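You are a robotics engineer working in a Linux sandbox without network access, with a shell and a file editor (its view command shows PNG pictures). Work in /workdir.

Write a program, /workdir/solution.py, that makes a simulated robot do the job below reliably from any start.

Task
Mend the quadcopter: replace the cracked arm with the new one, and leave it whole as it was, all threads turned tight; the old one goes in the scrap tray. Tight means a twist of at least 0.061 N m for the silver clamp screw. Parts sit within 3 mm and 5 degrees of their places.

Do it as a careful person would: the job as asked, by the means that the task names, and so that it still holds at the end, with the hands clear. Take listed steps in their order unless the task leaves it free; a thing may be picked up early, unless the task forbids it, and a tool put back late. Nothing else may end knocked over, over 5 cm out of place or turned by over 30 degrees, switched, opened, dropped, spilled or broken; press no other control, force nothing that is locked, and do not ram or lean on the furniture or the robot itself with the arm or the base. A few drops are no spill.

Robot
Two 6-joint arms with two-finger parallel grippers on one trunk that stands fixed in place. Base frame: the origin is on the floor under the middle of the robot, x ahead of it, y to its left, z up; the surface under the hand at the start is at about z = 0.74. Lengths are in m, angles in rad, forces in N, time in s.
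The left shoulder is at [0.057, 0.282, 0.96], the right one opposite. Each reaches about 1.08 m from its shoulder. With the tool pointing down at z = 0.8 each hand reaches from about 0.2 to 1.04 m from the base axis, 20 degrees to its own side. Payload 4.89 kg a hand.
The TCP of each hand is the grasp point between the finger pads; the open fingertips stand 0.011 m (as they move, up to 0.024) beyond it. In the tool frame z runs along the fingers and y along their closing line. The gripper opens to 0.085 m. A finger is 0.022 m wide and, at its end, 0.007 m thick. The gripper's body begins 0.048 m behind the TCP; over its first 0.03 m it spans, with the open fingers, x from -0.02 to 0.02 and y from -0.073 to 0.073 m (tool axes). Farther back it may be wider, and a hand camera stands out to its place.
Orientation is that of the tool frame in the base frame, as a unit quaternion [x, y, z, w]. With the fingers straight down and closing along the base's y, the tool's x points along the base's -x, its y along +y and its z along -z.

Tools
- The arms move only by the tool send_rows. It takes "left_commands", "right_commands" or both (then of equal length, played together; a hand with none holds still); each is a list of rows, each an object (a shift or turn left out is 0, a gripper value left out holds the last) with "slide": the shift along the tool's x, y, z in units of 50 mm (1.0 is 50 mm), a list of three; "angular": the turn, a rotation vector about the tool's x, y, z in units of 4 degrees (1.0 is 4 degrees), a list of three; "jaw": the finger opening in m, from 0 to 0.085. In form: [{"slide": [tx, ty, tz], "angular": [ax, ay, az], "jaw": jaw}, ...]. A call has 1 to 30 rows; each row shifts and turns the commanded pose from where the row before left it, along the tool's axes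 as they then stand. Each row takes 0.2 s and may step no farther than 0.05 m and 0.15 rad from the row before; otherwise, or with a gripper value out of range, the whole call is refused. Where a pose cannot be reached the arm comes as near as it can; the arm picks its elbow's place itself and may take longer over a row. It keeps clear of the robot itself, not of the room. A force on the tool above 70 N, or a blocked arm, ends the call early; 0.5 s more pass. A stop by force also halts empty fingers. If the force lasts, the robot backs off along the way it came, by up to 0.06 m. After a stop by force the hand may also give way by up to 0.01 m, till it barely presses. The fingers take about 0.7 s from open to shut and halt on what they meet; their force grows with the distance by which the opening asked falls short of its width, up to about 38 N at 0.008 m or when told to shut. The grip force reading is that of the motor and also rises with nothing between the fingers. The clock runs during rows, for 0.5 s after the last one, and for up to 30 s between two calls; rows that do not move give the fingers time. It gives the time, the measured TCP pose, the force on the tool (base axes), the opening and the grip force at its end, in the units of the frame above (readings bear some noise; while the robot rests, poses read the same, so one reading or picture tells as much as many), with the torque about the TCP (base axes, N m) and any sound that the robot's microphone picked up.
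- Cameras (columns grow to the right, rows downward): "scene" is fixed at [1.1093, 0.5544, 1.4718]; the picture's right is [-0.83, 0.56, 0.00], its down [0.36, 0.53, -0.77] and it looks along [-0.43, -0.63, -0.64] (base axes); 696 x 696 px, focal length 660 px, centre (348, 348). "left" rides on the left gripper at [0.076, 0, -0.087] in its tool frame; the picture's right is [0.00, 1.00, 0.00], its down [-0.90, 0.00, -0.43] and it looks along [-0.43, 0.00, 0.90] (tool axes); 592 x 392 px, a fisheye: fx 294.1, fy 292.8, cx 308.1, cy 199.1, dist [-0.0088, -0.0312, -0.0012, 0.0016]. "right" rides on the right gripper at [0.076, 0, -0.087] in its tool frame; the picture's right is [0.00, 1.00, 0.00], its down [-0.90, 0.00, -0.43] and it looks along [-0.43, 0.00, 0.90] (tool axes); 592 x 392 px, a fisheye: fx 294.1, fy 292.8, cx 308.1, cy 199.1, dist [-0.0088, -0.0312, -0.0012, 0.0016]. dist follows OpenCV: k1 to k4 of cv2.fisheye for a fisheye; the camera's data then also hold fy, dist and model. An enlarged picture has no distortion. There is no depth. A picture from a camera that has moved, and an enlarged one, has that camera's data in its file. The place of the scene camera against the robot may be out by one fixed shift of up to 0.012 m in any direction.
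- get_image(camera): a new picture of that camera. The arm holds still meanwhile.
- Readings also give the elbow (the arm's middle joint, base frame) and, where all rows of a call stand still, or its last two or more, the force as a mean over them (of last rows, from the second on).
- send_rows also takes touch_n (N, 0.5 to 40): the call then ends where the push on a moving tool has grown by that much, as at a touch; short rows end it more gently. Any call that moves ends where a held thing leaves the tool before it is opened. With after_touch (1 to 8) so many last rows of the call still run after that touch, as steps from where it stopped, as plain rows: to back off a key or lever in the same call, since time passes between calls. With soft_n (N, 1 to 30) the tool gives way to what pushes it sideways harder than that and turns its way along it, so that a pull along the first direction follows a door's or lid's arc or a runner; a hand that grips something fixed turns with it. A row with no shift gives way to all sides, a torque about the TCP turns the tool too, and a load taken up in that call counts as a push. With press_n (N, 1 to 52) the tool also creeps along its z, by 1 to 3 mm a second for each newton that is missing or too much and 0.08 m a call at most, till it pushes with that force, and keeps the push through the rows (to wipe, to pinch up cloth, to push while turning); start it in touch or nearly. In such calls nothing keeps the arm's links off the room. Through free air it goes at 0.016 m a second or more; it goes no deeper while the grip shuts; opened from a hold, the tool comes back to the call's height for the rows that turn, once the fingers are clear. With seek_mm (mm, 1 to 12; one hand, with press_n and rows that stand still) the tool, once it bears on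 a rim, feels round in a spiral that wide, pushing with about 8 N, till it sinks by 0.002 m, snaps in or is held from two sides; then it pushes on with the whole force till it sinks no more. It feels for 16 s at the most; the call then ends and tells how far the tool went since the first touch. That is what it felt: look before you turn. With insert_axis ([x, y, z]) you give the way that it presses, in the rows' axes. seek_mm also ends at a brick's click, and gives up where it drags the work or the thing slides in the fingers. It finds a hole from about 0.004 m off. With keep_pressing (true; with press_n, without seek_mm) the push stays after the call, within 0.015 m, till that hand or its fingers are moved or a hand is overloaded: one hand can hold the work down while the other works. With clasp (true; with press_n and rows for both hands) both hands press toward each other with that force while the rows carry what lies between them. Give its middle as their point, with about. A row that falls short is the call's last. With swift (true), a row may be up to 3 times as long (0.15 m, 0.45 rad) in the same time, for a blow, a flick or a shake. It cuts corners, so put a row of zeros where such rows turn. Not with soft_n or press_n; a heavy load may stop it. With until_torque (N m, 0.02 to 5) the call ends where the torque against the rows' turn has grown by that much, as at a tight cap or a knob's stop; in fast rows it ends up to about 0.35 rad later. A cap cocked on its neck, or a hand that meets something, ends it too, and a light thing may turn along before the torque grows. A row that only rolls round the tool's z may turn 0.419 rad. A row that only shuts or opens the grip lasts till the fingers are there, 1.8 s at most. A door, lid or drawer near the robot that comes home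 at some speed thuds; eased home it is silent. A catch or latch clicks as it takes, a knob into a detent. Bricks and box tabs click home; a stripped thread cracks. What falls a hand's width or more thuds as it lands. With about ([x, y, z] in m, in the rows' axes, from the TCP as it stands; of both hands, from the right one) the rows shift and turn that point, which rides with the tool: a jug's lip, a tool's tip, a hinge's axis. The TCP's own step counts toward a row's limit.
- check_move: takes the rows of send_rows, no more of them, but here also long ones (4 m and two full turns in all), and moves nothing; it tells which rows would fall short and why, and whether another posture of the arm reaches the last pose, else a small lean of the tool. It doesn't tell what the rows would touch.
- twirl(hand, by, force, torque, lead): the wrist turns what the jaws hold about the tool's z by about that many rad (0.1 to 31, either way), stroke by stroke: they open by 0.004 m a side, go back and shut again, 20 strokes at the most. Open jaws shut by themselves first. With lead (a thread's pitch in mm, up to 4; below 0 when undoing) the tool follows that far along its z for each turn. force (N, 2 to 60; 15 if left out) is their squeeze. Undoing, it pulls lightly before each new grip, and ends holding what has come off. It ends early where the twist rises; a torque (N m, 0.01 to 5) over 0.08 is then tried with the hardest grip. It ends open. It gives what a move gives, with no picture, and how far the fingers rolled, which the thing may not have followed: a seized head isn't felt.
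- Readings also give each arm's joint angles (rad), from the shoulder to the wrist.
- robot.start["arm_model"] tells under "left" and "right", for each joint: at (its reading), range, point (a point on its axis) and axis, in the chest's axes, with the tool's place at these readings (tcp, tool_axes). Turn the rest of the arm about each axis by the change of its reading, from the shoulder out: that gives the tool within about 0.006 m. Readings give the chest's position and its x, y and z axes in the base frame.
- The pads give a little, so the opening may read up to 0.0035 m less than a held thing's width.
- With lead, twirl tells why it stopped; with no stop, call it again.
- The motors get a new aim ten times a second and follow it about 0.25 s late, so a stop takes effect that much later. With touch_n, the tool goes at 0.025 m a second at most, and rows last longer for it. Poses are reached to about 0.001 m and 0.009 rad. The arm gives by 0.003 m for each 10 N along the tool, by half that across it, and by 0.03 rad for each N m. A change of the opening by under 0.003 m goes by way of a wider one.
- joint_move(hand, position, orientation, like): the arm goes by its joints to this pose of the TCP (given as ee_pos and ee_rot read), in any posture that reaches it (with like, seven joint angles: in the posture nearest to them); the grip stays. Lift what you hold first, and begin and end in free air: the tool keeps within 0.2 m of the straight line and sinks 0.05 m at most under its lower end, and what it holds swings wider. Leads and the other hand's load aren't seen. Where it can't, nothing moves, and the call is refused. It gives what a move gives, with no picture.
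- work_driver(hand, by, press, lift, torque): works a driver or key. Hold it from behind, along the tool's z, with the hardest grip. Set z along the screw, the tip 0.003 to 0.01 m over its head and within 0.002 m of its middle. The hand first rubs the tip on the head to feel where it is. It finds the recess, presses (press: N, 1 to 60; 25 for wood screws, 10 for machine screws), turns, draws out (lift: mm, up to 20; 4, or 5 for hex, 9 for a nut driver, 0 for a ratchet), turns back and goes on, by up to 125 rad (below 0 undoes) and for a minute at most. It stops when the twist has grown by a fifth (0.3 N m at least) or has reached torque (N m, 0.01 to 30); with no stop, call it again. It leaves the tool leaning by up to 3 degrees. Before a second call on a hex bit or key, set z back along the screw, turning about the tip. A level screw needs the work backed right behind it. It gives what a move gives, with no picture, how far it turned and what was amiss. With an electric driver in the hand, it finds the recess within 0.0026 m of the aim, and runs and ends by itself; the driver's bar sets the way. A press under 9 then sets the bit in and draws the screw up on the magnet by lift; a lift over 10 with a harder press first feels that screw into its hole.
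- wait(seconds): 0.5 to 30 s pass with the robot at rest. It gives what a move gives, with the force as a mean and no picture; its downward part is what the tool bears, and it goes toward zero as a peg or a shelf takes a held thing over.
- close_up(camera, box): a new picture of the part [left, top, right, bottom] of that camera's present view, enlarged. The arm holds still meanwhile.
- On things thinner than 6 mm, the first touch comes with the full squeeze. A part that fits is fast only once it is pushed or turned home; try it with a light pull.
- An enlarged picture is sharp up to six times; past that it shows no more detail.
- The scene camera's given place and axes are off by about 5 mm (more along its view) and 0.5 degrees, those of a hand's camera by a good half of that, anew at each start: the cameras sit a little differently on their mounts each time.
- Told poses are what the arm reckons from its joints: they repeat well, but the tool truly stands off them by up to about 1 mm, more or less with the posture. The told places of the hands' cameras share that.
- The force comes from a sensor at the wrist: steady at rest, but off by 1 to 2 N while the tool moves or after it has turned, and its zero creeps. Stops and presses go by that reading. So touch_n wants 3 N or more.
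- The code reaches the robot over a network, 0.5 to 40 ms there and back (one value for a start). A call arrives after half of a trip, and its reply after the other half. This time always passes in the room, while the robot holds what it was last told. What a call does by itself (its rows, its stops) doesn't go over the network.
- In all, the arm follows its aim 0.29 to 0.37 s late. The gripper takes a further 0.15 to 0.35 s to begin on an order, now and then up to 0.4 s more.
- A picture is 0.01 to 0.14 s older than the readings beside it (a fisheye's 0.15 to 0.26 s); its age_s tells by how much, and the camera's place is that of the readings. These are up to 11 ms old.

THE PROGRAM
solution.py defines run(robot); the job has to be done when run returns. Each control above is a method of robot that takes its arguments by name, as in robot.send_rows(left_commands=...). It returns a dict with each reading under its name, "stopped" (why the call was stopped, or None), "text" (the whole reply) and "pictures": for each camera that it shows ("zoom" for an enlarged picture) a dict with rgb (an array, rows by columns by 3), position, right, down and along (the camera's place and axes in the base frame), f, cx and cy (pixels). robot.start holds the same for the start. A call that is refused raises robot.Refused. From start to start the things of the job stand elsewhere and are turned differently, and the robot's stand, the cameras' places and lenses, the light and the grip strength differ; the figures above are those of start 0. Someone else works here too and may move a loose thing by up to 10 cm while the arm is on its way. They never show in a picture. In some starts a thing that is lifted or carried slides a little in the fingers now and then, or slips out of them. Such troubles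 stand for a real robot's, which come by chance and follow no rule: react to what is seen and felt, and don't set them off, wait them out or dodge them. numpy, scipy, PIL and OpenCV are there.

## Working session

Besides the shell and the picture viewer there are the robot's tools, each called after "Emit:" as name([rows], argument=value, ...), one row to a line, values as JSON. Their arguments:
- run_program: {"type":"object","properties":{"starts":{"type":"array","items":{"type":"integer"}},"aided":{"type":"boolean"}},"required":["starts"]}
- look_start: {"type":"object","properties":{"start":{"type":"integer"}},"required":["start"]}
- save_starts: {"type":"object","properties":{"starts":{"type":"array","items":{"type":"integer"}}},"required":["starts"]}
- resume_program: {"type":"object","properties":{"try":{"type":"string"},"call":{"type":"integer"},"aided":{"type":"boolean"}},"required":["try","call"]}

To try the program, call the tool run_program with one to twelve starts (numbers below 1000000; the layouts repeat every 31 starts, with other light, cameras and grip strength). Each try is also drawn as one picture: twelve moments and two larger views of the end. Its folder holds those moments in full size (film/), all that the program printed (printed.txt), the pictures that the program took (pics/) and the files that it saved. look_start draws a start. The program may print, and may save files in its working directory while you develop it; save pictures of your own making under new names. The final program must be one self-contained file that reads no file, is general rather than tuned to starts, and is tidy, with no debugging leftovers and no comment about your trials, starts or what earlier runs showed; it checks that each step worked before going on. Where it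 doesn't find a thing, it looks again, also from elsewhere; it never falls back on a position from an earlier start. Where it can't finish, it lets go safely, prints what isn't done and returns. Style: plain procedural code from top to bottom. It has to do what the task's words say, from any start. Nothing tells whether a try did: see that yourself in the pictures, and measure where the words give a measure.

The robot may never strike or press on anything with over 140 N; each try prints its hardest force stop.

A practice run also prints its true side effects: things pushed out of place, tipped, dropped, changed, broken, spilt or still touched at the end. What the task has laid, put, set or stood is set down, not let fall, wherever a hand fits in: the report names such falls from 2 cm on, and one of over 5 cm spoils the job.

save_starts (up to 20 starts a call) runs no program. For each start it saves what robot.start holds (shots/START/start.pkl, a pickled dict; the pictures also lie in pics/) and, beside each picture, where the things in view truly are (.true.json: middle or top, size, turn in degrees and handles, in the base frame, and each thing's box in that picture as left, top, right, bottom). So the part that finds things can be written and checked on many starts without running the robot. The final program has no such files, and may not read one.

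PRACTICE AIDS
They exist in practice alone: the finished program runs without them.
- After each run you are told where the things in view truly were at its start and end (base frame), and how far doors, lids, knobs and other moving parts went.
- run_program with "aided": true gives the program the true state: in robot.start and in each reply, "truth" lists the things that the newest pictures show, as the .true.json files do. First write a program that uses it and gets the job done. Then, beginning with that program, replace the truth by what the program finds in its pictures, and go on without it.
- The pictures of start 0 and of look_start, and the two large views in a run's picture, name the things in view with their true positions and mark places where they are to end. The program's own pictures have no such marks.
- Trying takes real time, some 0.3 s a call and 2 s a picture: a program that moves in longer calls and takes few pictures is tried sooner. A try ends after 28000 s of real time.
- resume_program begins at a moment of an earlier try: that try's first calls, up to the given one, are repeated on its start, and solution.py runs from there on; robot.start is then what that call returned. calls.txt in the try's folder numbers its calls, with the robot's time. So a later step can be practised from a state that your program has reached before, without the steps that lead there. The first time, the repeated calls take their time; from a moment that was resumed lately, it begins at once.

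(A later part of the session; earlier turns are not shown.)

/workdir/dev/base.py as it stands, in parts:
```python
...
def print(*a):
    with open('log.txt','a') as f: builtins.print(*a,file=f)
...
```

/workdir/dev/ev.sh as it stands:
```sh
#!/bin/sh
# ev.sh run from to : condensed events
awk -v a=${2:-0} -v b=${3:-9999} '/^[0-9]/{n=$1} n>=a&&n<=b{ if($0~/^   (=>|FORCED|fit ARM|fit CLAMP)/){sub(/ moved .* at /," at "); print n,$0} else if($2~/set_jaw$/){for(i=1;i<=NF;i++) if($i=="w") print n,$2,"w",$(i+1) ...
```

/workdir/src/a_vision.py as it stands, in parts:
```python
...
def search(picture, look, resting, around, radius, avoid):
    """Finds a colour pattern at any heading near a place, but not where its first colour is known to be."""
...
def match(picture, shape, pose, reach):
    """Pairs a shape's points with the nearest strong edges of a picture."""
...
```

```bash
cd /workdir && cat dev/exp4.py; cat dev/hook.py; dev/ev.sh 032_start113 | head -150
```

```text
# forced pivots / drops, development only
_D={'rng':None,'plan':None}
_move0=move
def _move(bot,*goals,**k):
    w=[];fr=_sys._getframe(1)
    while fr: w.append(fr.f_code.co_name); fr=fr.f_back
    if _D['rng'] is None:
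        _D['rng']=r=np.random.default_rng(int(abs(bot.robot.start['left_ee_pos'][0])*1e5)+SEED)
        _D['drop']=r.random()<0.4
        _D['plan']={'scrap_cracked_arm':3 if _D['drop'] else r.choice([1,2,3]),'fit_new_arm':r.choice([1,2,3,99])}
    for step in _D['plan']:
        if step in w and w[0]=='carry_arm' and holds(bot):
            _D['plan'][step]-=1
            if _D['plan'][step]==-1:
                if step=='scrap_cracked_arm' and _D['drop']:
                    a=hand_pose(bot); f=_D['rng'].uniform(0.3,0.85)
                    _move0(bot,shift(*(goals[0][:3,3]-a[:3,3])*f)@a,**k); _log('   FORCED DROP',step,round(f,2))
                    send(bot,[{'jaw':0.026}]+2*REST); send(bot,[{'jaw':0.0}]); bot.near=hand_pose(bot)
                    continue
                wd=float(reading(bot,'width'))
                for d in (-0.0008,-0.0005,-0.0003,-0.0001,0.0001):
                    send(bot,[{'jaw':wd+d}]+REST); send(bot,[{'jaw':0.0}]); p=snap(bot)
                    t=[t['tilt'] for t in p['truth'] if t['name'].startswith('cra' if step[0]=='s' else 'new') and 'tilt' in t]
                    _log('   FORCED PIVOT',step,d,t)
                    if not holds(bot) or not t or t[0]>25: break
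                bot.near=hand_pose(bot)
    return _move0(bot,*goals,**k)
move=_move


# ================= development hook (not part of the final program)
import pickle as _pk, sys as _sys, traceback as _tb
_S={'n':0,'truth':None,'k':0}
def _log(*a):
    with open('log.txt','a') as f: print(*a,file=f)
def _f(v,d=1): return '['+' '.join(f'{x:.{d}f}' for x in np.ravel(v))+']'
def _where():
    out=[];fr=_sys._getframe(2)
    while fr:
        n=fr.f_code.co_name
        if n=='run': break
        if n[0] not in '_<' and n not in('send','move'): out.append(n)
        fr=fr.f_back
    return '/'.join(out[::-1][-3:])
def _true(t):
    T=shift(*t['centre'])@turn(z=np.radians(t['yaw'])); n=t['name']
    if 'clamp' in n: return T@shift(0,0,-0.0055)
    if 'quad' in n: return T@turn(z=-np.pi/4)@shift(0.069,0,-0.014)
    if 'arm' in n: return T@turn(y=-np.radians(t['tilt']))@shift(-0.041,0,-0.008)
    return T@shift(0,0,-0.015)
class _Robot:
    def __init__(s,r): s.r=r; s.start=r.start; s.Refused=r.Refused
    def __getattr__(s,name):
        def _call(**k):
            r=getattr(s.r,name)(**k); _S['n']+=1; h='right' if 'right_commands' in k else 'left'
            if 'left_ee_pos' in r:
                extra=[l[:75] for l in r['text'].split('\n') if not l.startswith(('left','right','chest','clock'))]
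                _log(_S['n'],_where(),'t',r['clock'],'p',_f(np.array(r[h+'_ee_pos'])*1e3),'F',_f(r[h+'_ft_force']),'Tz',r[h+'_ft_torque'][2],'w',round(r[h+'_width']*1e3,1),'g',r[h+'_finger_force'],'j6',r[h+'_joint angles'][-1],{a:round(b,3) for a,b in k.items() if 'comm' not in a} or '',extra or '')
            else:
                for c,p in r['pictures'].items():
                    p['id']=_S['n']; p['truth']=r.get('truth'); p['where']=_where()
                    q={a:b for a,b in p.items() if a!='rgb'}; _pk.dump(q,open(f"k{_S['n']:03d}.pkl",'wb')); cv2.imwrite(f"k{_S['n']:03d}.png",p['rgb'][:,:,::-1])
                tr=' '.join(f"{t['name'][:3]}{_f(np.array(t['centre'])*1e3,0)}/{t['yaw']:.0f}/{t['tilt']}" for t in r.get('truth') or [] if 'centre' in t and any(n in t['name'] for n in ('clamp','arm','quad','tray')))
                _log(_S['n'],_where(),'PIC',k['camera'],'TRUTH' if tr else '',tr)
            return r
        return _call
_fit0=fit
def _fit(picture,shape,guess,*a,**k):
    pose,share=_fit0(picture,shape,guess,*a,**k)
    name=next((n for n,v in globals().items() if v is shape),next((('ARM' if not w.angle else f'ARM{np.degrees(w.angle):.0f}') for n,v in WAYS.items() for w in v if w.shape is shape),'mixed' if len(shape)>40 else 'head'))
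    d=between(guess,pose); s=f"   fit {name} share {share:.2f} moved {_f(d[:3,3]*1e3)} {_f(np.degrees(rotvec(d)))} at {_f(pose[:3,3]*1e3)}"
    want={'TRAY':'tray','CLAMP':'red arm clamp','ARM':' arm','ARM_ROOT':' arm'}.get(name,' arm' if name.startswith('ARM') else 'quadcopter')
    ts=[_true(t) for t in picture.get('truth') or [] if 'centre' in t and t['name'].endswith(want)]
    if ts:
        d=between(min(ts,key=lambda T:distance(T,pose)),pose); s+=f" ERR {_f(d[:3,3]*1e3)} {_f(np.degrees(rotvec(d)))}"
    _log(s); _S['k']+=1
    with open('fits.pkl','ab') as f: _pk.dump(dict(id=picture.get('id'),name=name,shape=shape,guess=guess,pose=pose,share=share,a=a,k=k,where=picture.get('where')),f)
    return pose,share
fit=_fit
_search0=search
def _search(picture,look,*a,**k):
    T=_search0(picture,look,*a,**k); name=next((f'{n}{np.degrees(w.angle):.0f}' for n,v in WAYS.items() for i,w in enumerate(v) if w.look is look),'?')
    if T is not None and likeness(picture,look,T)>0.15: _log('   search',name,None if T is None else f"{_f(T[:3,3]*1e3,0)} yaw {np.degrees(np.arctan2(T[1,0],T[0,0])):.0f} like {likeness(picture,look,T):.2f}")
    return T
search=_search
def _spy(name):
    f0=globals()[name]
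    def _w(bot,*a,**k):
        r=f0(bot,*a,**k)
        s=f"{_f(r[:3,3]*1e3)} {_f(np.degrees(rotvec(r)))}" if isinstance(r,np.ndarray) and r.shape==(4,4) else r
        _log('   =>',name,s,f"mount {_f(bot.mount[:3,3]*1e3)} {_f(np.degrees(rotvec(bot.mount)),2)} seat {_f(bot.seat[:3,3]*1e3)}" if name in('calibrate_camera','feel_height') else '')
        if name=='feel_height': _pk.dump(dict(mount=bot.mount,seat=bot.seat),open('cal.pkl','wb'))
        return r
    globals()[name]=_w
for _n in ('calibrate_camera','feel_height','lifts_freely','feels_tight','head_is_down','in_hand','lower_onto_pin','is_seated','tray_is_at','pick_arm'):
    if _n in globals(): _spy(_n)
_run0=run
def run(robot):
    _run0(_Robot(robot))
15 => calibrate_camera True mount [-0.1 -2.4 3.3] [0.03 0.36 -0.07] seat [859.4 18.5 762.6]
18 => feel_height True mount [-0.1 -1.8 1.9] [0.03 0.36 -0.07] seat [859.4 18.5 764.1]
36 => lifts_freely True 
38 undo_screw/leave_screw/set_jaw w 14.0
57 => lifts_freely True 
59 undo_screw/leave_screw/set_jaw w 14.0
69 take_clamp/take/set_jaw w 16.0
71 => lifts_freely True 
75 park_clamp/release/set_jaw w 25.5
78 fit CLAMP share 0.87 at [860.3 88.1 746.0] ERR [-0.3 -0.1 0.5] [-0.0 0.0 -0.0]
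78 fit CLAMP share 0.86 at [860.4 88.1 746.2] ERR [-0.4 -0.1 0.7] [-0.0 -0.0 -0.1]
78 fit CLAMP share 0.27 at [864.1 88.0 759.3] ERR [-4.1 -0.0 13.8] [-0.0 0.0 2.7]
78 fit CLAMP share 0.16 at [867.8 88.1 770.0] ERR [-7.8 -0.1 24.5] [-0.0 0.0 -5.7]
89 lift_cracked_arm/take/set_jaw w 16.0
91 => lifts_freely True 
93 => lifts_freely True 
97 FORCED PIVOT scrap_cracked_arm -0.0008 [14]
104 fit ARM share 0.44 at [868.0 6.8 776.3] ERR [-0.4 -0.8 14.6] [-0.3 22.5 -0.6]
104 fit ARM share 0.32 at [816.3 24.8 772.8] ERR [51.8 -1.9 -2.2] [30.3 0.4 174.5]
105 fit ARM share 0.31 at [872.5 4.4 754.5] ERR [-10.6 0.1 -5.4] [0.0 9.5 -2.5]
105 fit ARM share 0.29 at [821.8 23.3 758.4] ERR [42.7 -2.2 -14.7] [14.7 0.5 176.1]
106 fit ARM48 share 0.20 at [871.0 1.1 756.9] ERR [-9.7 3.7 -3.2] [-0.8 12.3 -4.7]
106 fit ARM48 share 0.21 at [823.6 24.5 755.1] ERR [40.7 -3.8 -17.6] [-19.5 0.3 -175.9]
108 fit ARM share 0.50 at [868.7 6.4 778.5] ERR [-0.7 -0.7 16.9] [-1.0 20.2 -0.8]
108 fit ARM share 0.36 at [817.5 23.9 771.9] ERR [50.1 -1.4 -2.7] [29.7 1.4 176.7]
111 fit ARM share 0.50 at [868.7 6.8 778.1] ERR [-0.7 -1.0 16.4] [-1.7 21.7 -0.2]
116 scrap_cracked_arm/pick_arm/set_jaw w 16.5
118 => lifts_freely True 
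119 => pick_arm [-50.5 6.0 -14.0] [0.1 0.4 -7.4] 
124 => tray_is_at True 
127 lay_in_tray/release/set_jaw w 26.0
136 fit ARM-48 share 0.58 at [667.0 -144.2 758.0] ERR [1.6 1.1 9.1] [1.6 -0.7 0.4]
136 fit ARM-48 share 0.35 at [659.2 -91.3 756.4] ERR [54.6 3.3 1.9] [-6.2 0.2 -178.2]
137 fit ARM share 0.86 at [667.6 -143.9 752.7] ERR [1.3 0.5 3.8] [-0.0 0.2 0.3]
137 fit ARM share 0.61 at [662.2 -90.8 755.3] ERR [54.6 0.4 0.8] [-3.7 0.4 -180.0]
138 fit ARM48 share 0.43 at [666.9 -145.0 749.5] ERR [-0.1 1.3 0.8] [-0.1 2.7 0.1]
138 fit ARM48 share 0.49 at [660.7 -90.5 765.2] ERR [56.1 1.7 10.6] [6.3 -0.9 179.6]
140 fit ARM share 0.98 at [668.8 -144.8 749.8] ERR [-0.0 -0.6 1.1] [0.1 -0.8 0.3]
140 fit ARM share 0.68 at [662.8 -91.2 757.0] ERR [54.3 -0.3 2.6] [3.8 -0.2 -179.6]
143 fit ARM share 0.94 at [668.7 -145.3 749.6] ERR [-0.5 -0.5 0.9] [0.2 0.2 0.3]
146 fit_new_arm/pick_arm/set_jaw w 16.0
148 => lifts_freely True 
149 => pick_arm [-44.3 0.1 -14.4] [-0.1 0.0 -0.3] 
154 FORCED PIVOT fit_new_arm -0.0008 [6]
160 fit ARM share 0.87 at [665.7 -57.3 752.6] ERR [1.1 1.6 3.8] [0.0 0.0 0.0]
160 fit ARM share 0.63 at [664.0 -3.9 757.4] ERR [54.8 1.5 2.9] [2.2 -0.3 179.8]
161 fit ARM-48 share 0.57 at [664.8 -57.6 758.5] ERR [1.4 2.6 9.7] [1.1 -0.7 0.1]
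161 fit ARM-48 share 0.38 at [663.1 -4.3 747.5] ERR [53.3 2.4 -6.9] [11.4 -1.5 179.5]
162 fit ARM48 share 0.42 at [664.9 -58.1 749.5] ERR [-0.0 2.5 0.8] [-0.3 2.5 -0.3]
162 fit ARM48 share 0.52 at [662.9 -3.6 764.6] ERR [55.7 2.6 10.1] [6.3 -1.2 179.2]
164 fit ARM share 0.98 at [667.4 -58.8 749.9] ERR [-0.7 -0.0 1.3] [-0.0 -0.8 -0.0]
164 fit ARM share 0.67 at [665.6 -4.9 756.6] ERR [53.5 -0.0 2.2] [3.4 0.2 -180.0]
167 fit ARM share 0.96 at [667.7 -58.7 750.3] ERR [-0.6 -0.2 1.6] [0.1 0.4 -0.0]
172 fit_new_arm/pick_arm/set_jaw w 16.0
174 => lifts_freely True 
175 => pick_arm [-44.9 0.6 -14.0] [0.0 -0.1 0.0] 
184 fit ARM_ROOT share 0.99 at [814.6 17.6 839.3] ERR [0.3 0.4 1.0] [-0.1 0.8 0.3]
184 fit ARM_ROOT share 0.99 at [814.6 17.6 839.1] ERR [0.3 0.4 0.8] [-0.1 0.3 0.3]
184 fit ARM_ROOT share 0.99 at [814.6 17.6 839.5] ERR [0.3 0.4 1.2] [-0.1 1.3 0.3]
184 => in_hand [-44.5 0.3 -14.5] [0.0 0.3 0.1] 
201 => lower_onto_pin 0.0017026579908566708 
202 seat_new_arm/release/set_jaw w 26.0
205 fit ARM share 0.72 at [861.8 12.7 768.0] ERR [-0.0 0.7 4.2] [-0.0 4.1 0.3]
205 => is_seated False 
208 fit ARM share 0.75 at [860.3 13.7 772.1] ERR [1.6 -0.3 8.1] [1.4 7.4 0.3]
208 fit ARM share 0.67 at [807.1 11.1 764.6] ERR [54.5 0.4 -2.1] [-17.1 1.3 -178.5]
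209 fit ARM share 0.70 at [862.5 13.0 763.4] ERR [-1.1 0.5 -0.5] [0.3 4.5 0.2]
209 fit ARM share 0.63 at [808.7 10.9 761.6] ERR [52.6 0.7 -5.0] [2.1 0.0 179.8]
210 fit ARM-48 share 0.35 at [864.6 13.7 758.1] ERR [-3.5 -0.2 -5.6] [-0.2 5.1 0.4]
210 fit ARM-48 share 0.38 at [809.4 10.5 760.4] ERR [51.9 1.1 -6.2] [-1.3 -1.2 -179.5]
212 fit ARM share 0.73 at [861.8 12.7 769.2] ERR [0.0 0.7 5.3] [2.0 4.7 0.2]
212 fit ARM share 0.59 at [808.1 10.5 765.0] ERR [53.4 1.1 -1.7] [-17.5 2.3 -178.7]
215 fit ARM share 0.79 at [862.1 12.8 769.2] ERR [-0.3 0.6 5.3] [2.3 5.6 0.2]
220 fit_new_arm/pick_arm/set_jaw w 16.0
222 => lifts_freely True 
223 => pick_arm [-36.3 -0.1 -14.6] [-0.0 -0.0 -0.4] 
232 fit ARM_ROOT share 0.95 at [806.7 10.7 838.7] ERR [0.3 0.4 -0.3] [-0.3 -0.4 -0.2]
232 fit ARM_ROOT share 0.95 at [806.7 10.7 838.5] ERR [0.3 0.4 -0.5] [-0.4 -0.8 -0.2]
232 fit ARM_ROOT share 0.95 at [806.7 10.7 838.9] ERR [0.2 0.4 -0.1] [-0.3 -0.0 -0.2]
232 => in_hand [-36.1 0.4 -15.2] [0.0 0.2 0.0] 
257 => lower_onto_pin 0.015190140120872275 
263 lay_down/release/set_jaw w 26.0
267 fit ARM-48 share 0.37 at [620.6 31.1 748.2] ERR [-1.0 -2.0 -0.4] [0.0 3.7 -3.4]
267 fit ARM-48 share 0.37 at [671.0 12.8 754.7] ERR [53.0 0.8 0.4] [-5.1 -0.3 -179.6]
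268 fit ARM share 0.70 at [621.1 33.2 751.3] ERR [-1.0 0.1 2.7] [-0.2 -0.2 0.2]
268 fit ARM share 0.48 at [670.6 12.5 754.9] ERR [52.7 0.4 0.6] [-6.3 -0.1 -179.5]
269 fit ARM48 share 0.38 at [668.0 8.1 759.3] ERR [52.5 -4.7 5.1] [6.8 0.2 177.4]
269 fit ARM48 share 0.40 at [621.7 33.3 748.2] ERR [-0.9 0.5 -0.4] [-0.2 5.0 0.4]
271 fit ARM share 0.74 at [622.1 32.5 749.4] ERR [0.0 -0.1 0.7] [-0.3 -0.7 0.2]
271 fit ARM share 0.45 at [671.1 11.9 758.7] ERR [53.9 0.0 4.4] [2.0 -1.1 -179.8]
274 fit ARM share 0.75 at [622.6 32.4 748.7] ERR [0.4 -0.1 -0.1] [-0.3 -0.2 0.2]
279 fit_new_arm/pick_arm/set_jaw w 16.0
281 => lifts_freely True 
282 => pick_arm [-44.6 -0.6 -14.3] [-0.1 -0.1 0.5] 
289 fit ARM_ROOT share 1.00 at [811.3 10.9 792.9] ERR [-0.5 0.2 0.6] [-0.2 1.3 0.1]
289 fit ARM_ROOT share 0.53 at [810.1 11.2 788.5] ERR [0.6 -0.1 -3.8] [-0.3 -5.1 0.8]
289 fit ARM_ROOT share 1.00 at [811.3 10.9 793.1] ERR [-0.5 0.2 0.8] [-0.2 1.8 0.1]
289 => in_hand [-45.2 0.2 -13.7] [0.0 0.2 0.1] 
314 => lower_onto_pin 0.005814596546693918 
320 lay_down/release/set_jaw w 26.0
324 fit ARM-48 share 0.38 at [620.3 32.7 751.9] ERR [-1.1 -1.6 3.3] [-0.6 4.3 -5.7]
324 fit ARM-48 share 0.38 at [671.0 12.8 753.0] ERR [53.2 -0.1 -1.3] [5.6 0.7 179.5]
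325 fit ARM48 share 0.49 at [668.8 8.6 754.9] ERR [52.9 -4.8 0.6] [8.0 -0.5 178.5]
325 fit ARM48 share 0.40 at [621.7 34.2 748.4] ERR [-0.8 0.3 -0.3] [-0.3 5.9 -0.4]
326 fit ARM share 0.67 at [621.2 33.9 751.5] ERR [-0.8 -0.1 2.8] [-0.5 -0.4 -0.6]
326 fit ARM share 0.47 at [670.4 12.5 754.2] ERR [52.9 -0.6 -0.1] [7.9 0.5 179.4]
328 fit ARM share 0.75 at [622.3 33.3 749.3] ERR [0.2 -0.3 0.6] [-0.4 -0.8 -0.6]
328 fit ARM share 0.43 at [670.8 12.0 759.1] ERR [53.9 -0.9 4.7] [-1.3 1.6 179.4]
331 fit ARM share 0.74 at [622.7 33.1 748.5] ERR [0.6 -0.3 -0.3] [-0.1 -0.1 -0.5]
336 fit_new_arm/pick_arm/set_jaw w 16.0
338 => lifts_freely True 
339 => pick_arm [-44.3 -0.4 -14.4] [0.1 -0.3 -0.2] 
348 fit ARM_ROOT share 0.16 at [807.0 13.6 840.4] ERR [9.1 -0.8 35.3] [0.5 38.4 1.6]
348 fit ARM_ROOT share 0.17 at [805.3 13.3 835.0] ERR [6.9 -0.6 30.0] [0.2 30.3 1.1]
348 fit ARM_ROOT share 0.14 at [807.7 11.8 845.6] ERR [11.9 0.9 39.8] [-0.9 48.2 -1.8]
348 => in_hand None 
354 lay_down/release/set_jaw w 26.0
360 fit ARM93 share 0.40 at [585.9 34.6 753.3] ERR [43.7 11.5 48.8] [-0.1 89.1 -0.0]
360 fit ARM93 share 0.06 at [741.7 -30.0 761.7] ERR [46.3 12.9 -120.1] [-125.0 2.7 -126.9]
361 fit ARM110 share 0.40 at [584.9 32.6 753.3] ERR [43.7 9.3 49.0] [0.4 89.1 0.5]
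361 fit ARM110 share 0.06 at [741.0 -28.1 761.6] ERR [46.2 14.4 -118.6] [-124.3 4.1 -126.2]
362 fit ARM140 share 0.36 at [583.7 30.4 753.9] ERR [44.3 6.9 49.2] [-0.1 88.2 -0.0]
362 fit ARM140 share 0.07 at [744.9 -44.6 761.5] ERR [45.7 0.8 -128.7] [119.7 12.9 122.0]
364 fit ARM93 share 0.48 at [585.8 34.4 753.3] ERR [43.7 11.3 48.8] [-0.2 89.1 -0.1]
364 fit ARM93 share 0.09 at [764.8 -17.5 762.5] ERR [46.5 33.5 -136.5] [-124.8 3.1 -126.7]
370 swing_upright/take/set_jaw w 28.0
374 swing_upright/release/set_jaw w 38.1
380 fit ARM-48 share 0.37 at [617.2 24.9 747.4] ERR [-0.9 -1.0 -1.3] [0.2 1.2 -4.9]
380 fit ARM-48 share 0.38 at [666.1 5.9 757.1] ERR [52.4 0.6 2.9] [4.8 0.5 179.5]
381 fit ARM share 0.70 at [617.3 26.9 750.5] ERR [-1.1 0.8 1.9] [-0.3 -0.8 -0.6]
381 fit ARM share 0.45 at [665.6 5.7 759.4] ERR [52.2 0.2 5.3] [3.8 0.4 179.4]
382 fit ARM48 share 0.34 at [665.1 1.6 756.6] ERR [53.0 -3.8 2.4] [5.1 1.0 178.9]
382 fit ARM48 share 0.36 at [618.0 26.9 751.8] ERR [-0.4 1.1 3.1] [0.0 11.2 -0.3]
384 fit ARM share 0.76 at [618.9 26.0 749.5] ERR [0.5 0.6 0.7] [-0.4 -0.9 -0.6]
384 fit ARM share 0.44 at [667.5 4.7 758.9] ERR [54.3 -0.0 4.4] [-2.6 1.1 179.4]
387 fit ARM share 0.74 at [618.9 25.6 748.9] ERR [0.7 0.3 0.0] [-0.4 -0.2 -0.6]
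392 fit_new_arm/pick_arm/set_jaw w 16.0
394 => lifts_freely True 
395 => pick_arm [-45.4 -1.4 -13.1] [-0.0 0.3 0.3] 
404 fit ARM_ROOT share 0.99 at [813.7 12.6 841.5] ERR [0.2 0.1 1.3] [-0.5 1.6 0.1]
404 fit ARM_ROOT share 0.99 at [813.7 12.6 841.4] ERR [0.2 0.1 1.1] [-0.5 1.1 0.1]
404 fit ARM_ROOT share 0.55 at [814.9 12.3 845.8] ERR [-0.9 0.4 5.5] [-0.5 6.4 -0.4]
404 => in_hand [-46.0 0.5 -12.6] [0.0 0.5 -0.0] 
426 => lower_onto_pin 0.0063203209709229435 
432 lay_down/release/set_jaw w 25.5
436 fit ARM-48 share 0.42 at [619.8 32.1 747.4] ERR [-0.8 -1.9 -1.3] [0.2 5.2 -3.9]
436 fit ARM-48 share 0.38 at [669.3 13.6 760.7] ERR [53.1 0.3 6.4] [4.3 0.4 179.7]
437 fit ARM share 0.70 at [620.5 34.2 751.8] ERR [-0.6 0.3 3.2] [-0.5 0.4 -0.3]
437 fit ARM share 0.46 at [668.8 13.3 763.6] ERR [53.0 -0.1 9.4] [2.4 1.1 179.8]
438 fit ARM48 share 0.40 at [620.8 34.6 748.6] ERR [-0.8 0.7 -0.0] [-0.2 5.4 -0.1]
```

```bash
cd /workdir && awk '/^[0-9]/{n=$1} n>=93 && n<=122' runs/032_start113/log.txt | cut -c1-260 | grep -v "search"; echo ......;  awk '/^[0-9]/{n=$1} n>=178 && n<=206' runs/032_start113/log.txt | cut -c1-260| grep -v search
```

```text
93 scrap_cracked_arm/lift_cracked_arm/lifts_freely t 209.5 p [815.2 17.6 795.6] F [0.2 0.2 -0.9] Tz -0.01 w 16.0 g 29.2 j6 -2.798  
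   => lifts_freely True 
94 scrap_cracked_arm/lay_in_tray/carry_arm t 211.0 p [815.0 17.6 842.3] F [-0.2 0.1 -1.9] Tz -0.01 w 16.0 g 29.1 j6 -2.798  
95 scrap_cracked_arm/lay_in_tray/carry_arm t 213.0 p [815.0 17.6 842.2] F [0.1 0.2 -0.9] Tz -0.01 w 15.7 g 0.0 j6 -2.798  
96 scrap_cracked_arm/lay_in_tray/carry_arm t 214.2 p [815.0 17.6 842.2] F [-0.2 -0.1 -0.7] Tz -0.01 w 0.0 g 23.9 j6 -2.798  
97 lay_in_tray/carry_arm/snap PIC left TRUTH new[664 -105 761]/96/6 red[860 88 751]/180/0 sil[873 89 759]/44/0 sil[847 89 759]/43/0 cra[828 19 780]/162/14 lon[929 19 778]/-135/0 scr[789 -219 755]/-135/0
   FORCED PIVOT scrap_cracked_arm -0.0008 [14]
98 scrap_cracked_arm/lay_in_tray/carry_arm t 216.6 p [659.5 16.3 841.4] F [0.4 0.5 -0.7] Tz 0.0 w 0.0 g 23.5 j6 -2.724  
99 locate/survey/travel t 220.7 p [727.2 -179.2 1062.0] F [-0.4 0.0 -1.9] Tz -0.1 w 0.0 g 24.8 j6 -0.002  
100 locate/survey/snap PIC left TRUTH new[664 -105 761]/96/6 red[860 88 751]/180/0 sil[873 89 759]/44/0 sil[847 89 759]/43/0 cra[828 19 780]/162/14 scr[789 -219 755]/-135/0 lon[929 19 778]/-135/0
101 find_tray/locate/zoom PIC left TRUTH new[664 -105 761]/96/6 red[860 88 751]/180/0 sil[873 89 759]/44/0 sil[847 89 759]/43/0 cra[828 19 780]/162/14 scr[789 -219 755]/-135/0 lon[929 19 778]/-135/0
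   fit TRAY share 0.54 moved [-3.4 -2.4 -0.0] [0.0 -0.0 -0.2] at [788.4 -218.8 740.1] ERR [0.3 -0.6 0.1] [0.0 0.0 178.8]
   fit TRAY share 0.54 moved [3.4 2.4 -0.0] [-0.0 0.0 -0.2] at [788.4 -218.8 740.1] ERR [0.3 -0.6 0.1] [-0.0 0.0 -1.2]
102 locate/survey/travel t 224.8 p [803.3 21.6 1068.7] F [-0.4 0.5 -2.1] Tz -0.15 w 0.0 g 23.9 j6 0.002  
103 locate/survey/snap PIC left TRUTH new[664 -105 761]/96/6 red[860 88 751]/180/0 sil[873 89 759]/44/0 sil[847 89 759]/43/0 cra[828 19 780]/162/14 lon[929 19 778]/-135/0 scr[789 -219 755]/-135/0
104 scrap_cracked_arm/locate/zoom PIC left TRUTH new[664 -105 761]/96/6 red[860 88 751]/180/0 sil[873 89 759]/44/0 sil[847 89 759]/43/0 cra[828 19 780]/162/14 lon[929 19 778]/-135/0 scr[789 -219 755]/-135/0
   fit ARM share 0.44 moved [-0.8 -2.9 2.2] [-0.5 1.6 1.4] at [868.0 6.8 776.3] ERR [-0.4 -0.8 14.6] [-0.3 22.5 -0.6]
   fit ARM share 0.32 moved [0.0 2.1 5.2] [-0.1 1.2 -0.9] at [816.3 24.8 772.8] ERR [51.8 -1.9 -2.2] [30.3 0.4 174.5]
105 scrap_cracked_arm/locate/zoom PIC left TRUTH new[664 -105 761]/96/6 red[860 88 751]/180/0 sil[873 89 759]/44/0 sil[847 89 759]/43/0 cra[828 19 780]/162/14 lon[929 19 778]/-135/0 scr[789 -219 755]/-135/0
   fit ARM share 0.31 moved [-1.4 -2.7 1.4] [0.4 -1.6 -0.5] at [872.5 4.4 754.5] ERR [-10.6 0.1 -5.4] [0.0 9.5 -2.5]
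   fit ARM share 0.29 moved [1.2 3.0 2.6] [-0.1 1.6 -1.3] at [821.8 23.3 758.4] ERR [42.7 -2.2 -14.7] [14.7 0.5 176.1]
106 scrap_cracked_arm/locate/zoom PIC left TRUTH new[664 -105 761]/96/6 red[860 88 751]/180/0 sil[873 89 759]/44/0 sil[847 89 759]/43/0 cra[828 19 780]/162/14 lon[929 19 778]/-135/0 scr[789 -219 755]/-135/0
   fit ARM48 share 0.20 moved [-1.7 -3.4 3.9] [-0.1 1.1 1.3] at [871.0 1.1 756.9] ERR [-9.7 3.7 -3.2] [-0.8 12.3 -4.7]
   fit ARM48 share 0.21 moved [3.0 -3.0 -0.6] [-0.1 -1.5 9.0] at [823.6 24.5 755.1] ERR [40.7 -3.8 -17.6] [-19.5 0.3 -175.9]
107 pick_arm/look_at_arm/travel t 233.1 p [778.9 36.5 864.2] F [-0.3 0.4 0.2] Tz 0.03 w 24.1 g 0.1 j6 -3.002  
108 pick_arm/look_at_arm/zoom PIC left TRUTH new[664 -105 761]/96/6 red[860 88 751]/180/0 sil[873 89 759]/44/0 sil[847 89 759]/43/0 cra[828 19 780]/162/14 lon[929 19 778]/-135/0 scr[789 -219 755]/-135/0
   fit ARM share 0.50 moved [-1.1 0.1 2.0] [-0.6 -2.3 -0.4] at [868.7 6.4 778.5] ERR [-0.7 -0.7 16.9] [-1.0 20.2 -0.8]
   fit ARM share 0.36 moved [0.7 0.1 3.4] [0.5 3.4 -0.3] at [817.5 23.9 771.9] ERR [50.1 -1.4 -2.7] [29.7 1.4 176.7]
109 scrap_cracked_arm/pick_arm t 237.8 p [811.4 24.7 861.8] F [-1.5 0.9 -4.5] Tz -0.38 w 24.1 g 0.1 j6 3.002  
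110 scrap_cracked_arm/pick_arm t 240.3 p [814.9 24.1 826.5] F [-0.5 0.0 0.3] Tz 0.02 w 24.1 g 0.1 j6 3.0 {'touch_n': 8} 
111 pick_arm/measure/zoom PIC left TRUTH new[664 -105 761]/96/6 red[860 88 751]/180/0 sil[873 89 759]/44/0 sil[847 89 759]/43/0 cra[828 19 780]/162/14 lon[929 19 778]/-135/0 scr[789 -219 755]/-135/0
   fit ARM share 0.50 moved [0.2 -0.3 -0.4] [-0.8 1.5 0.5] at [868.7 6.8 778.1] ERR [-0.7 -1.0 16.4] [-1.7 21.7 -0.2]
112 scrap_cracked_arm/pick_arm/arrive t 244.8 p [813.7 23.0 821.4] F [1.4 -0.6 4.1] Tz 0.41 w 24.1 g 0.0 j6 -3.0  
113 scrap_cracked_arm/pick_arm/arrive t 246.1 p [813.7 24.1 820.3] F [1.2 -0.6 4.4] Tz 0.41 w 24.1 g 0.1 j6 -3.0  
114 scrap_cracked_arm/pick_arm/arrive t 247.4 p [814.4 23.2 820.9] F [2.1 -0.5 4.0] Tz 0.4 w 24.1 g 0.0 j6 -3.0  
115 scrap_cracked_arm/pick_arm/lower t 251.5 p [818.8 22.4 785.4] F [-0.3 -0.1 0.0] Tz -0.01 w 24.1 g 0.0 j6 -3.0 {'touch_n': 3} 
116 scrap_cracked_arm/pick_arm/set_jaw t 252.8 p [818.9 22.4 785.6] F [-0.1 -0.3 0.2] Tz 0.01 w 16.5 g 29.6 j6 -3.0  
117 scrap_cracked_arm/pick_arm/lifts_freely t 254.3 p [818.9 22.5 785.6] F [-0.6 -0.1 0.4] Tz -0.01 w 16.5 g 29.8 j6 -3.0  
118 scrap_cracked_arm/pick_arm/lifts_freely t 257.2 p [819.2 22.7 792.0] F [-0.5 0.7 -3.7] Tz 0.01 w 16.5 g 30.2 j6 -3.0  
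   => lifts_freely True 
119 scrap_cracked_arm/pick_arm/rise t 259.1 p [818.9 23.0 814.1] F [-0.6 0.2 -0.9] Tz -0.02 w 16.5 g 30.1 j6 -3.0  
   => pick_arm [-50.5 6.0 -14.0] [0.1 0.4 -7.4] 
120 scrap_cracked_arm/lay_in_tray/carry_arm t 260.6 p [818.7 23.1 847.1] F [-0.5 -0.1 -1.0] Tz -0.02 w 16.5 g 30.2 j6 -3.0  
121 scrap_cracked_arm/lay_in_tray/carry_arm t 262.9 p [659.4 16.2 847.7] F [0.0 0.3 -0.3] Tz -0.02 w 16.5 g 29.8 j6 -2.915  
122 scrap_cracked_arm/lay_in_tray/carry_arm t 266.6 p [659.8 16.2 885.9] F [-2.1 -0.1 -4.8] Tz -0.28 w 16.5 g 29.7 j6 1.323  
......
178 fit_new_arm/seat_new_arm/carry_arm t 370.7 p [659.4 16.3 818.1] F [1.3 -0.1 2.6] Tz 0.26 w 16.0 g 29.9 j6 -2.724  
179 fit_new_arm/seat_new_arm/carry_arm t 372.6 p [765.0 17.2 817.1] F [1.1 -0.4 2.4] Tz 0.26 w 16.0 g 30.2 j6 -2.784  
180 fit_new_arm/seat_new_arm t 374.2 p [764.9 16.4 806.3] F [0.8 0.0 -0.3] Tz 0.01 w 16.0 g 30.0 j6 -2.784 {'touch_n': 6} 
181 measure_seat/measure/zoom PIC left TRUTH new[768 17 799]/-180/1 red[860 88 751]/180/0 sil[873 89 759]/44/0 sil[847 89 759]/43/0 cra[791 -221 765]/51/6 lon[931 15 785]/-132/0 scr[789 -219 755]/-135/0
   fit EMPTY_SEAT share 0.13 moved [-1.9 3.6 0.0] [0.0 0.0 2.1] at [861.7 14.2 764.1] ERR [0.2 -2.8 -6.9] [-0.0 -0.0 -0.5]
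182 fit_new_arm/seat_new_arm/measure_seat t 375.9 p [770.1 17.7 854.0] F [0.3 -0.2 -1.6] Tz 0.0 w 16.0 g 29.5 j6 -2.787  
183 measure_seat/measure/zoom PIC left TRUTH new[774 18 847]/-180/1 red[860 88 751]/180/0 sil[873 89 759]/44/0 sil[847 89 759]/43/0 cra[791 -221 765]/51/6 lon[931 15 785]/-132/0 scr[789 -219 755]/-135/0
   fit EMPTY_SEAT share 0.45 moved [-1.7 6.5 0.0] [0.0 0.0 2.1] at [861.5 11.3 764.1] ERR [0.6 0.1 -6.9] [-0.0 0.0 -0.5]
184 seat_new_arm/in_hand/zoom PIC left TRUTH new[774 18 847]/-180/1 red[860 88 751]/180/0 sil[873 89 759]/44/0 sil[847 89 759]/43/0 cra[791 -221 765]/51/6 lon[931 15 785]/-132/0 scr[789 -219 755]/-135/0
   fit ARM_ROOT share 0.99 moved [0.4 0.3 -0.7] [-0.0 -0.2 0.1] at [814.6 17.6 839.3] ERR [0.3 0.4 1.0] [-0.1 0.8 0.3]
   fit ARM_ROOT share 0.99 moved [1.7 0.3 5.8] [-0.0 8.0 0.1] at [814.6 17.6 839.1] ERR [0.3 0.4 0.8] [-0.1 0.3 0.3]
   fit ARM_ROOT share 0.99 moved [0.1 0.3 -7.2] [-0.0 -8.2 0.1] at [814.6 17.6 839.5] ERR [0.3 0.4 1.2] [-0.1 1.3 0.3]
   => in_hand [-44.5 0.3 -14.5] [0.0 0.3 0.1] 
185 fit_new_arm/seat_new_arm t 380.2 p [816.7 9.8 801.3] F [-0.2 0.0 0.0] Tz 0.02 w 16.0 g 29.5 j6 -2.756 {'touch_n': 6} 
186 seat_new_arm/lower_onto_pin/arrive t 381.5 p [817.1 9.9 794.7] F [0.9 0.4 0.3] Tz 0.02 w 16.0 g 29.3 j6 -2.754  
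187 seat_new_arm/lower_onto_pin/lower t 383.4 p [817.8 9.2 785.4] F [-0.5 -0.8 0.7] Tz -0.04 w 16.0 g 29.6 j6 -2.759 {'touch_n': 5} ['stopped in row 7 (left hand): the force on the tool changed by as much as w']
188 seat_new_arm/lower_onto_pin/arrive t 384.9 p [815.7 9.9 794.9] F [0.5 -0.7 -0.8] Tz -0.02 w 16.0 g 29.7 j6 -2.763  
189 seat_new_arm/lower_onto_pin/arrive t 386.2 p [816.8 9.7 794.8] F [-1.1 -0.4 -0.7] Tz -0.02 w 16.0 g 29.9 j6 -2.752  
190 seat_new_arm/lower_onto_pin/lower t 388.1 p [817.1 9.4 785.7] F [0.2 -0.4 0.9] Tz -0.02 w 16.0 g 29.8 j6 -2.756 {'touch_n': 5} ['stopped in row 7 (left hand): the force on the tool changed by as much as w']
191 seat_new_arm/lower_onto_pin/arrive t 389.6 p [816.9 9.6 794.3] F [0.2 0.3 -0.6] Tz -0.02 w 16.0 g 30.2 j6 -2.763  
192 seat_new_arm/lower_onto_pin/arrive t 390.9 p [817.9 9.5 795.5] F [-0.1 0.1 -0.5] Tz -0.01 w 16.0 g 29.1 j6 -2.756  
193 seat_new_arm/lower_onto_pin/arrive t 392.2 p [817.8 10.5 794.6] F [0.3 0.2 -0.5] Tz -0.01 w 16.0 g 29.6 j6 -2.766  
194 seat_new_arm/lower_onto_pin/lower t 394.1 p [818.4 9.6 783.4] F [-0.7 0.3 0.5] Tz 0.03 w 16.0 g 29.7 j6 -2.758 {'touch_n': 5} ['stopped in row 7 (left hand): the force on the tool changed by as much as w']
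195 seat_new_arm/lower_onto_pin/arrive t 395.6 p [816.3 8.8 794.6] F [-0.4 -0.1 -0.8] Tz 0.02 w 16.0 g 29.6 j6 -2.758  
196 seat_new_arm/lower_onto_pin/arrive t 396.9 p [817.3 9.9 795.5] F [-1.2 0.6 -0.8] Tz -0.01 w 16.0 g 30.2 j6 -2.759  
197 seat_new_arm/lower_onto_pin/arrive t 398.2 p [817.4 9.0 794.7] F [-0.5 0.4 -0.1] Tz 0.0 w 16.0 g 30.2 j6 -2.763  
198 seat_new_arm/lower_onto_pin/lower t 400.2 p [818.0 9.3 784.2] F [0.6 0.3 -1.3] Tz 0.06 w 16.0 g 30.1 j6 -2.759 {'touch_n': 5} ['stopped in row 7 (left hand): the force on the tool changed by as much as w']
199 seat_new_arm/lower_onto_pin/arrive t 401.7 p [816.4 9.4 795.5] F [0.5 -0.6 -1.0] Tz -0.02 w 16.0 g 29.3 j6 -2.763  
200 seat_new_arm/lower_onto_pin/arrive t 403.0 p [817.0 10.6 794.9] F [-0.6 -0.3 -0.5] Tz 0.0 w 16.0 g 29.4 j6 -2.756  
201 seat_new_arm/lower_onto_pin/lower t 405.6 p [817.3 10.5 780.6] F [0.2 -0.3 2.0] Tz 0.04 w 16.0 g 30.0 j6 -2.758 {'touch_n': 5} ['stopped in row 10 (left hand): the force on the tool changed by as much as ']
   => lower_onto_pin 0.0017026579908566708 
202 seat_new_arm/release/set_jaw t 406.9 p [817.4 10.6 780.4] F [0.4 0.0 -0.1] Tz 0.0 w 26.0 g 0.1 j6 -2.758  
203 seat_new_arm/release/rise t 408.6 p [817.2 10.8 820.4] F [0.2 0.1 -1.2] Tz -0.02 w 26.0 g 0.0 j6 -2.758  
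204 measure_seat/measure/zoom PIC left TRUTH new[821 12 774]/-178/3 red[860 88 751]/180/0 sil[873 89 759]/44/0 sil[847 89 759]/43/0 cra[791 -221 765]/51/6 lon[930 17 784]/-132/3 scr[789 -219 755]/-135/0
   fit FILLED_SEAT share 0.62 moved [1.1 -1.8 0.0] [0.0 -0.0 0.4] at [860.3 13.1 764.1] ERR [0.8 0.3 -5.9] [-0.0 -0.0 -0.1]
205 is_seated/measure/zoom PIC left TRUTH new[821 12 774]/-178/3 red[860 88 751]/180/0 sil[873 89 759]/44/0 sil[847 89 759]/43/0 cra[791 -221 765]/51/6 lon[930 17 784]/-132/3 scr[789 -219 755]/-135/0
   fit ARM share 0.72 moved [-1.5 0.4 3.9] [0.0 1.1 -0.6] at [861.8 12.7 768.0] ERR [-0.0 0.7 4.2] [-0.0 4.1 0.3]
   => is_seated False 
206 locate/survey/travel t 412.8 p [800.6 16.8 1069.5] F [-0.5 0.4 -2.5] Tz -0.15 w 26.0 g 0.1 j6 0.0  
```

```bash
cd /workdir && for r in 032_start105 032_start111; do echo == $r; grep -n "feels_tight\|head_is_down" runs/$r/log.txt | cut -c1-230 | tail -24; cat runs/$r/printed.txt | tail -3; done; python dev/sheet.py 2>&1 | head -3; cat dev/sheet.py
```

```text
== 032_start105
339:224 tighten_screws/drive_screw/feels_tight t 456.0 p [837.7 55.0 800.0] F [-0.9 1.5 -0.5] Tz 0.02 w 13.2 g 0.0 j6 -0.799  
340:225 tighten_screws/drive_screw/feels_tight t 457.7 p [837.3 55.1 799.8] F [1.5 -1.7 0.3] Tz -0.03 w 13.2 g 0.0 j6 0.702  
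341:226 drive_screw/feels_tight/stroke t 458.7 p [837.4 55.1 800.0] F [1.3 -1.5 -0.3] Tz -0.03 w 13.2 g 0.2 j6 0.698  
342:227 drive_screw/feels_tight/stroke t 460.1 p [838.3 55.2 800.4] F [3.0 -0.9 1.8] Tz -0.01 w 7.6 g 19.9 j6 0.696  
343:228 drive_screw/feels_tight/stroke t 463.0 p [838.1 54.6 800.5] F [-1.5 -0.9 1.9] Tz 0.02 w 7.6 g 19.9 j6 -0.005 {'until_torque': 0.095} 
344:229 drive_screw/feels_tight/stroke t 464.4 p [838.0 55.0 800.1] F [-0.3 0.7 -0.1] Tz 0.02 w 13.9 g 0.1 j6 0.353  
345:230 drive_screw/feels_tight/stroke t 465.9 p [838.1 54.8 800.2] F [-0.8 0.3 0.6] Tz 0.01 w 8.3 g 19.6 j6 0.344  
346:231 drive_screw/feels_tight/stroke t 468.2 p [838.0 54.5 800.7] F [-0.7 1.0 -0.3] Tz 0.02 w 7.3 g 19.1 j6 -0.237 {'until_torque': 0.095} ['stopped in row 9 (left hand): the torque grew by the amount asked; the comm']
347:   => feels_tight True 
350:234 tighten_screws/head_is_down t 473.6 p [837.7 54.6 828.9] F [-0.8 1.2 -0.5] Tz 0.03 w 60.4 g 0.1 j6 -0.237  
351:235 tighten_screws/head_is_down/zoom PIC left TRUTH new[783 56 772]/178/0 red[824 55 769]/178/0 sil[837 55 766]/-58/0 sil[811 55 770]/22/0 cra[781 -194 765]/36/6 lon[893 54 778]/-136/0 scr[783 -194 755]/-145/0
354:   => head_is_down True 
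374:254 tighten_screws/drive_screw/feels_tight t 535.3 p [811.2 55.1 800.1] F [-1.4 1.6 -0.5] Tz 0.03 w 13.2 g 0.0 j6 -0.799  
375:255 tighten_screws/drive_screw/feels_tight t 537.0 p [811.2 54.8 800.0] F [0.6 -1.4 0.3] Tz -0.03 w 13.2 g 0.0 j6 0.702  
376:256 drive_screw/feels_tight/stroke t 538.0 p [811.1 54.8 800.0] F [0.9 -1.2 0.4] Tz -0.03 w 13.2 g 0.1 j6 0.698  
377:257 drive_screw/feels_tight/stroke t 539.4 p [811.5 55.5 800.1] F [0.7 -0.8 0.3] Tz 0.01 w 7.6 g 19.7 j6 0.698  
378:258 drive_screw/feels_tight/stroke t 542.3 p [811.3 55.3 800.5] F [-0.7 1.3 0.0] Tz 0.04 w 7.9 g 19.7 j6 0.0 {'until_torque': 0.099} 
379:259 drive_screw/feels_tight/stroke t 543.9 p [812.3 55.0 800.1] F [-0.4 0.5 0.0] Tz 0.03 w 13.9 g 0.0 j6 0.353  
380:260 drive_screw/feels_tight/stroke t 545.3 p [811.5 55.3 800.2] F [-0.1 0.2 0.1] Tz 0.03 w 7.9 g 19.5 j6 0.342  
381:261 drive_screw/feels_tight/stroke t 548.0 p [811.4 55.4 800.7] F [-0.8 1.5 0.2] Tz 0.04 w 7.3 g 19.7 j6 -0.335 {'until_torque': 0.099} ['stopped in row 9 (left hand): the torque grew by the amount asked; the comm']
382:   => feels_tight True 
385:264 tighten_screws/head_is_down t 554.7 p [811.3 55.0 828.9] F [-1.1 1.6 -0.4] Tz 0.02 w 60.1 g 0.0 j6 -0.335  
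386:265 tighten_screws/head_is_down/zoom PIC left TRUTH new[783 56 772]/178/0 red[824 55 769]/178/0 sil[837 55 766]/-58/0 sil[811 55 766]/-2/0 cra[781 -194 765]/36/6 lon[893 54 778]/-136/0 scr[783 -194 755]/-145/0
389:   => head_is_down True 
The new arm is fitted, both screws are tight and the cracked arm lies in the tray.
== 032_start111
604:386 tighten_screws/drive_screw/feels_tight t 737.8 p [873.4 89.1 800.1] F [1.3 0.6 0.1] Tz 0.01 w 14.0 g 0.0 j6 -0.803  
605:387 tighten_screws/drive_screw/feels_tight t 739.4 p [873.4 89.6 800.3] F [-0.7 -1.8 0.5] Tz 0.01 w 14.0 g 0.2 j6 0.702  
606:388 drive_screw/feels_tight/stroke t 740.5 p [873.4 89.6 800.2] F [-0.8 -1.6 0.7] Tz 0.0 w 14.0 g 0.1 j6 0.7  
607:389 drive_screw/feels_tight/stroke t 742.0 p [873.4 89.6 800.4] F [-1.1 -1.1 0.1] Tz 0.05 w 8.1 g 33.1 j6 0.7  
608:390 drive_screw/feels_tight/stroke t 743.0 p [873.4 89.6 800.4] F [0.4 0.0 0.7] Tz -0.01 w 8.1 g 32.8 j6 0.691 {'until_torque': 0.075} ['stopped in row 3 (left hand): the torque grew by the amount asked; the comm']
609:   => feels_tight True 
612:393 tighten_screws/head_is_down t 749.5 p [873.2 89.6 828.0] F [-0.4 0.3 0.1] Tz -0.03 w 60.1 g 0.0 j6 0.696  
613:394 tighten_screws/head_is_down/zoom PIC left TRUTH new[818 90 772]/179/0 red[859 89 769]/179/0 sil[872 89 766]/-50/0 sil[846 89 770]/45/0 cra[787 -167 756]/-110/92 lon[928 89 778]/-135/0 scr[793 -185 755]/-111/0
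616:   => head_is_down True 
636:413 tighten_screws/drive_screw/feels_tight t 811.8 p [846.6 89.0 803.4] F [1.6 0.8 0.4] Tz -0.02 w 14.0 g 0.1 j6 -0.714  
637:414 tighten_screws/drive_screw/feels_tight t 813.5 p [846.7 89.0 803.4] F [-0.6 -2.0 0.3] Tz 0.01 w 14.0 g 0.1 j6 0.698  
638:415 drive_screw/feels_tight/stroke t 814.6 p [846.7 89.0 803.6] F [-1.1 -1.7 0.3] Tz 0.01 w 14.0 g 0.0 j6 0.696  
639:416 drive_screw/feels_tight/stroke t 816.0 p [846.8 89.3 800.4] F [-0.1 -1.0 2.0] Tz 0.09 w 7.5 g 33.2 j6 0.705  
640:417 drive_screw/feels_tight/stroke t 817.1 p [846.6 89.2 800.4] F [0.2 0.1 0.4] Tz 0.02 w 7.5 g 33.0 j6 0.703 {'until_torque': 0.073} ['stopped in row 3 (left hand): the torque grew by the amount asked; the comm']
641:   => feels_tight True 
644:420 tighten_screws/head_is_down t 823.5 p [846.7 89.1 828.6] F [-0.4 0.2 -0.5] Tz -0.02 w 60.1 g 0.0 j6 0.705  
645:421 tighten_screws/head_is_down/zoom PIC left TRUTH new[818 90 772]/179/0 red[859 89 769]/179/0 sil[873 89 766]/-50/0 sil[847 89 766]/4/0 cra[787 -167 756]/-110/92 lon[929 89 778]/-135/0 scr[793 -185 755]/-111/0
648:   => head_is_down True 
The new arm is fitted, both screws are tight and the cracked arm lies in the tray.
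Traceback (most recent call last):
  File "/workdir/dev/sheet.py", line 9, in <module>
    cv2.imwrite('dev/t.png',np.vstack([np.hstack(ims[i:i+8]) for i in range(0,len(ims),8)]))
import sys,glob,cv2,numpy as np
ims=[]
for a in sys.argv[1:]:
    run,i,j=a.split(':')
    for f in sorted(glob.glob(f'runs/{run}/pics/*.png'))[int(i):int(j)]:
        im=cv2.imread(f); h,w=im.shape[:2]; im=cv2.resize(im[:,(w-h)//2:(w+h)//2],(190,190),interpolation=cv2.INTER_AREA)
        cv2.putText(im,run[9:]+':'+f.split('/')[-1][:3],(2,14),0,0.5,(255,0,255),1); ims.append(im)
while len(ims)%8: ims.append(ims[0]*0)
cv2.imwrite('dev/t.png',np.vstack([np.hstack(ims[i:i+8]) for i in range(0,len(ims),8)]))
```

```bash
cd /workdir && cat > dev/pulls.py <<'E'
import glob,re
out=[]
for f in sorted(glob.glob('runs/*/log.txt')):
    L=[l for l in open(f) if re.match(r'\d',l)]
    for a,b in zip(L,L[1:]):
        if 'pick_arm/lifts_freely' in a and 'pick_arm/lifts_freely' in b:
            fa=re.search(r'F \[(\S+) (\S+) (\S+)\]',a); fb=re.search(r'F \[(\S+) (\S+) (\S+)\]',b)
            za=re.search(r'p \[(\S+) (\S+) (\S+)\]',a); zb=re.search(r'p \[(\S+) (\S+) (\S+)\]',b)
            if float(zb[3])>float(za[3])+3: out.append((float(fa[3])-float(fb[3]),f,a.split()[0]))
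out.sort(); print(len(out))
for o in out[-25:]: print(o)
E
python dev/pulls.py
```

```text
409
(2.2, 'runs/018_start33/log.txt', '115')
(2.2, 'runs/020_start62/log.txt', '117')
(2.2, 'runs/023_start65/log.txt', '148')
(2.2, 'runs/024_start81/log.txt', '146')
(2.2, 'runs/032_start114/log.txt', '111')
(2.3, 'runs/020_start54/log.txt', '179')
(2.3, 'runs/024_start79/log.txt', '118')
(2.4, 'runs/031_start95/log.txt', '191')
(2.5, 'runs/019_start33/log.txt', '179')
(2.9, 'runs/014_start8/log.txt', '118')
(2.9, 'runs/024_start76/log.txt', '220')
(3.0, 'runs/014_start15/log.txt', '115')
(3.5, 'runs/024_start75/log.txt', '176')
(3.6, 'runs/014_start16/log.txt', '117')
(3.9000000000000004, 'runs/024_start82/log.txt', '135')
(4.1, 'runs/014_start15/log.txt', '158')
(4.1000000000000005, 'runs/032_start113/log.txt', '117')
(4.4, 'runs/016_start8/log.txt', '113')
(4.5, 'runs/014_start21/log.txt', '110')
(4.8, 'runs/020_start56/log.txt', '121')
(5.1, 'runs/016_start24/log.txt', '117')
(5.1, 'runs/016_start27/log.txt', '157')
(5.2, 'runs/020_start60/log.txt', '157')
(5.8, 'runs/020_start60/log.txt', '177')
(7.199999999999999, 'runs/032_start110/log.txt', '126')
```

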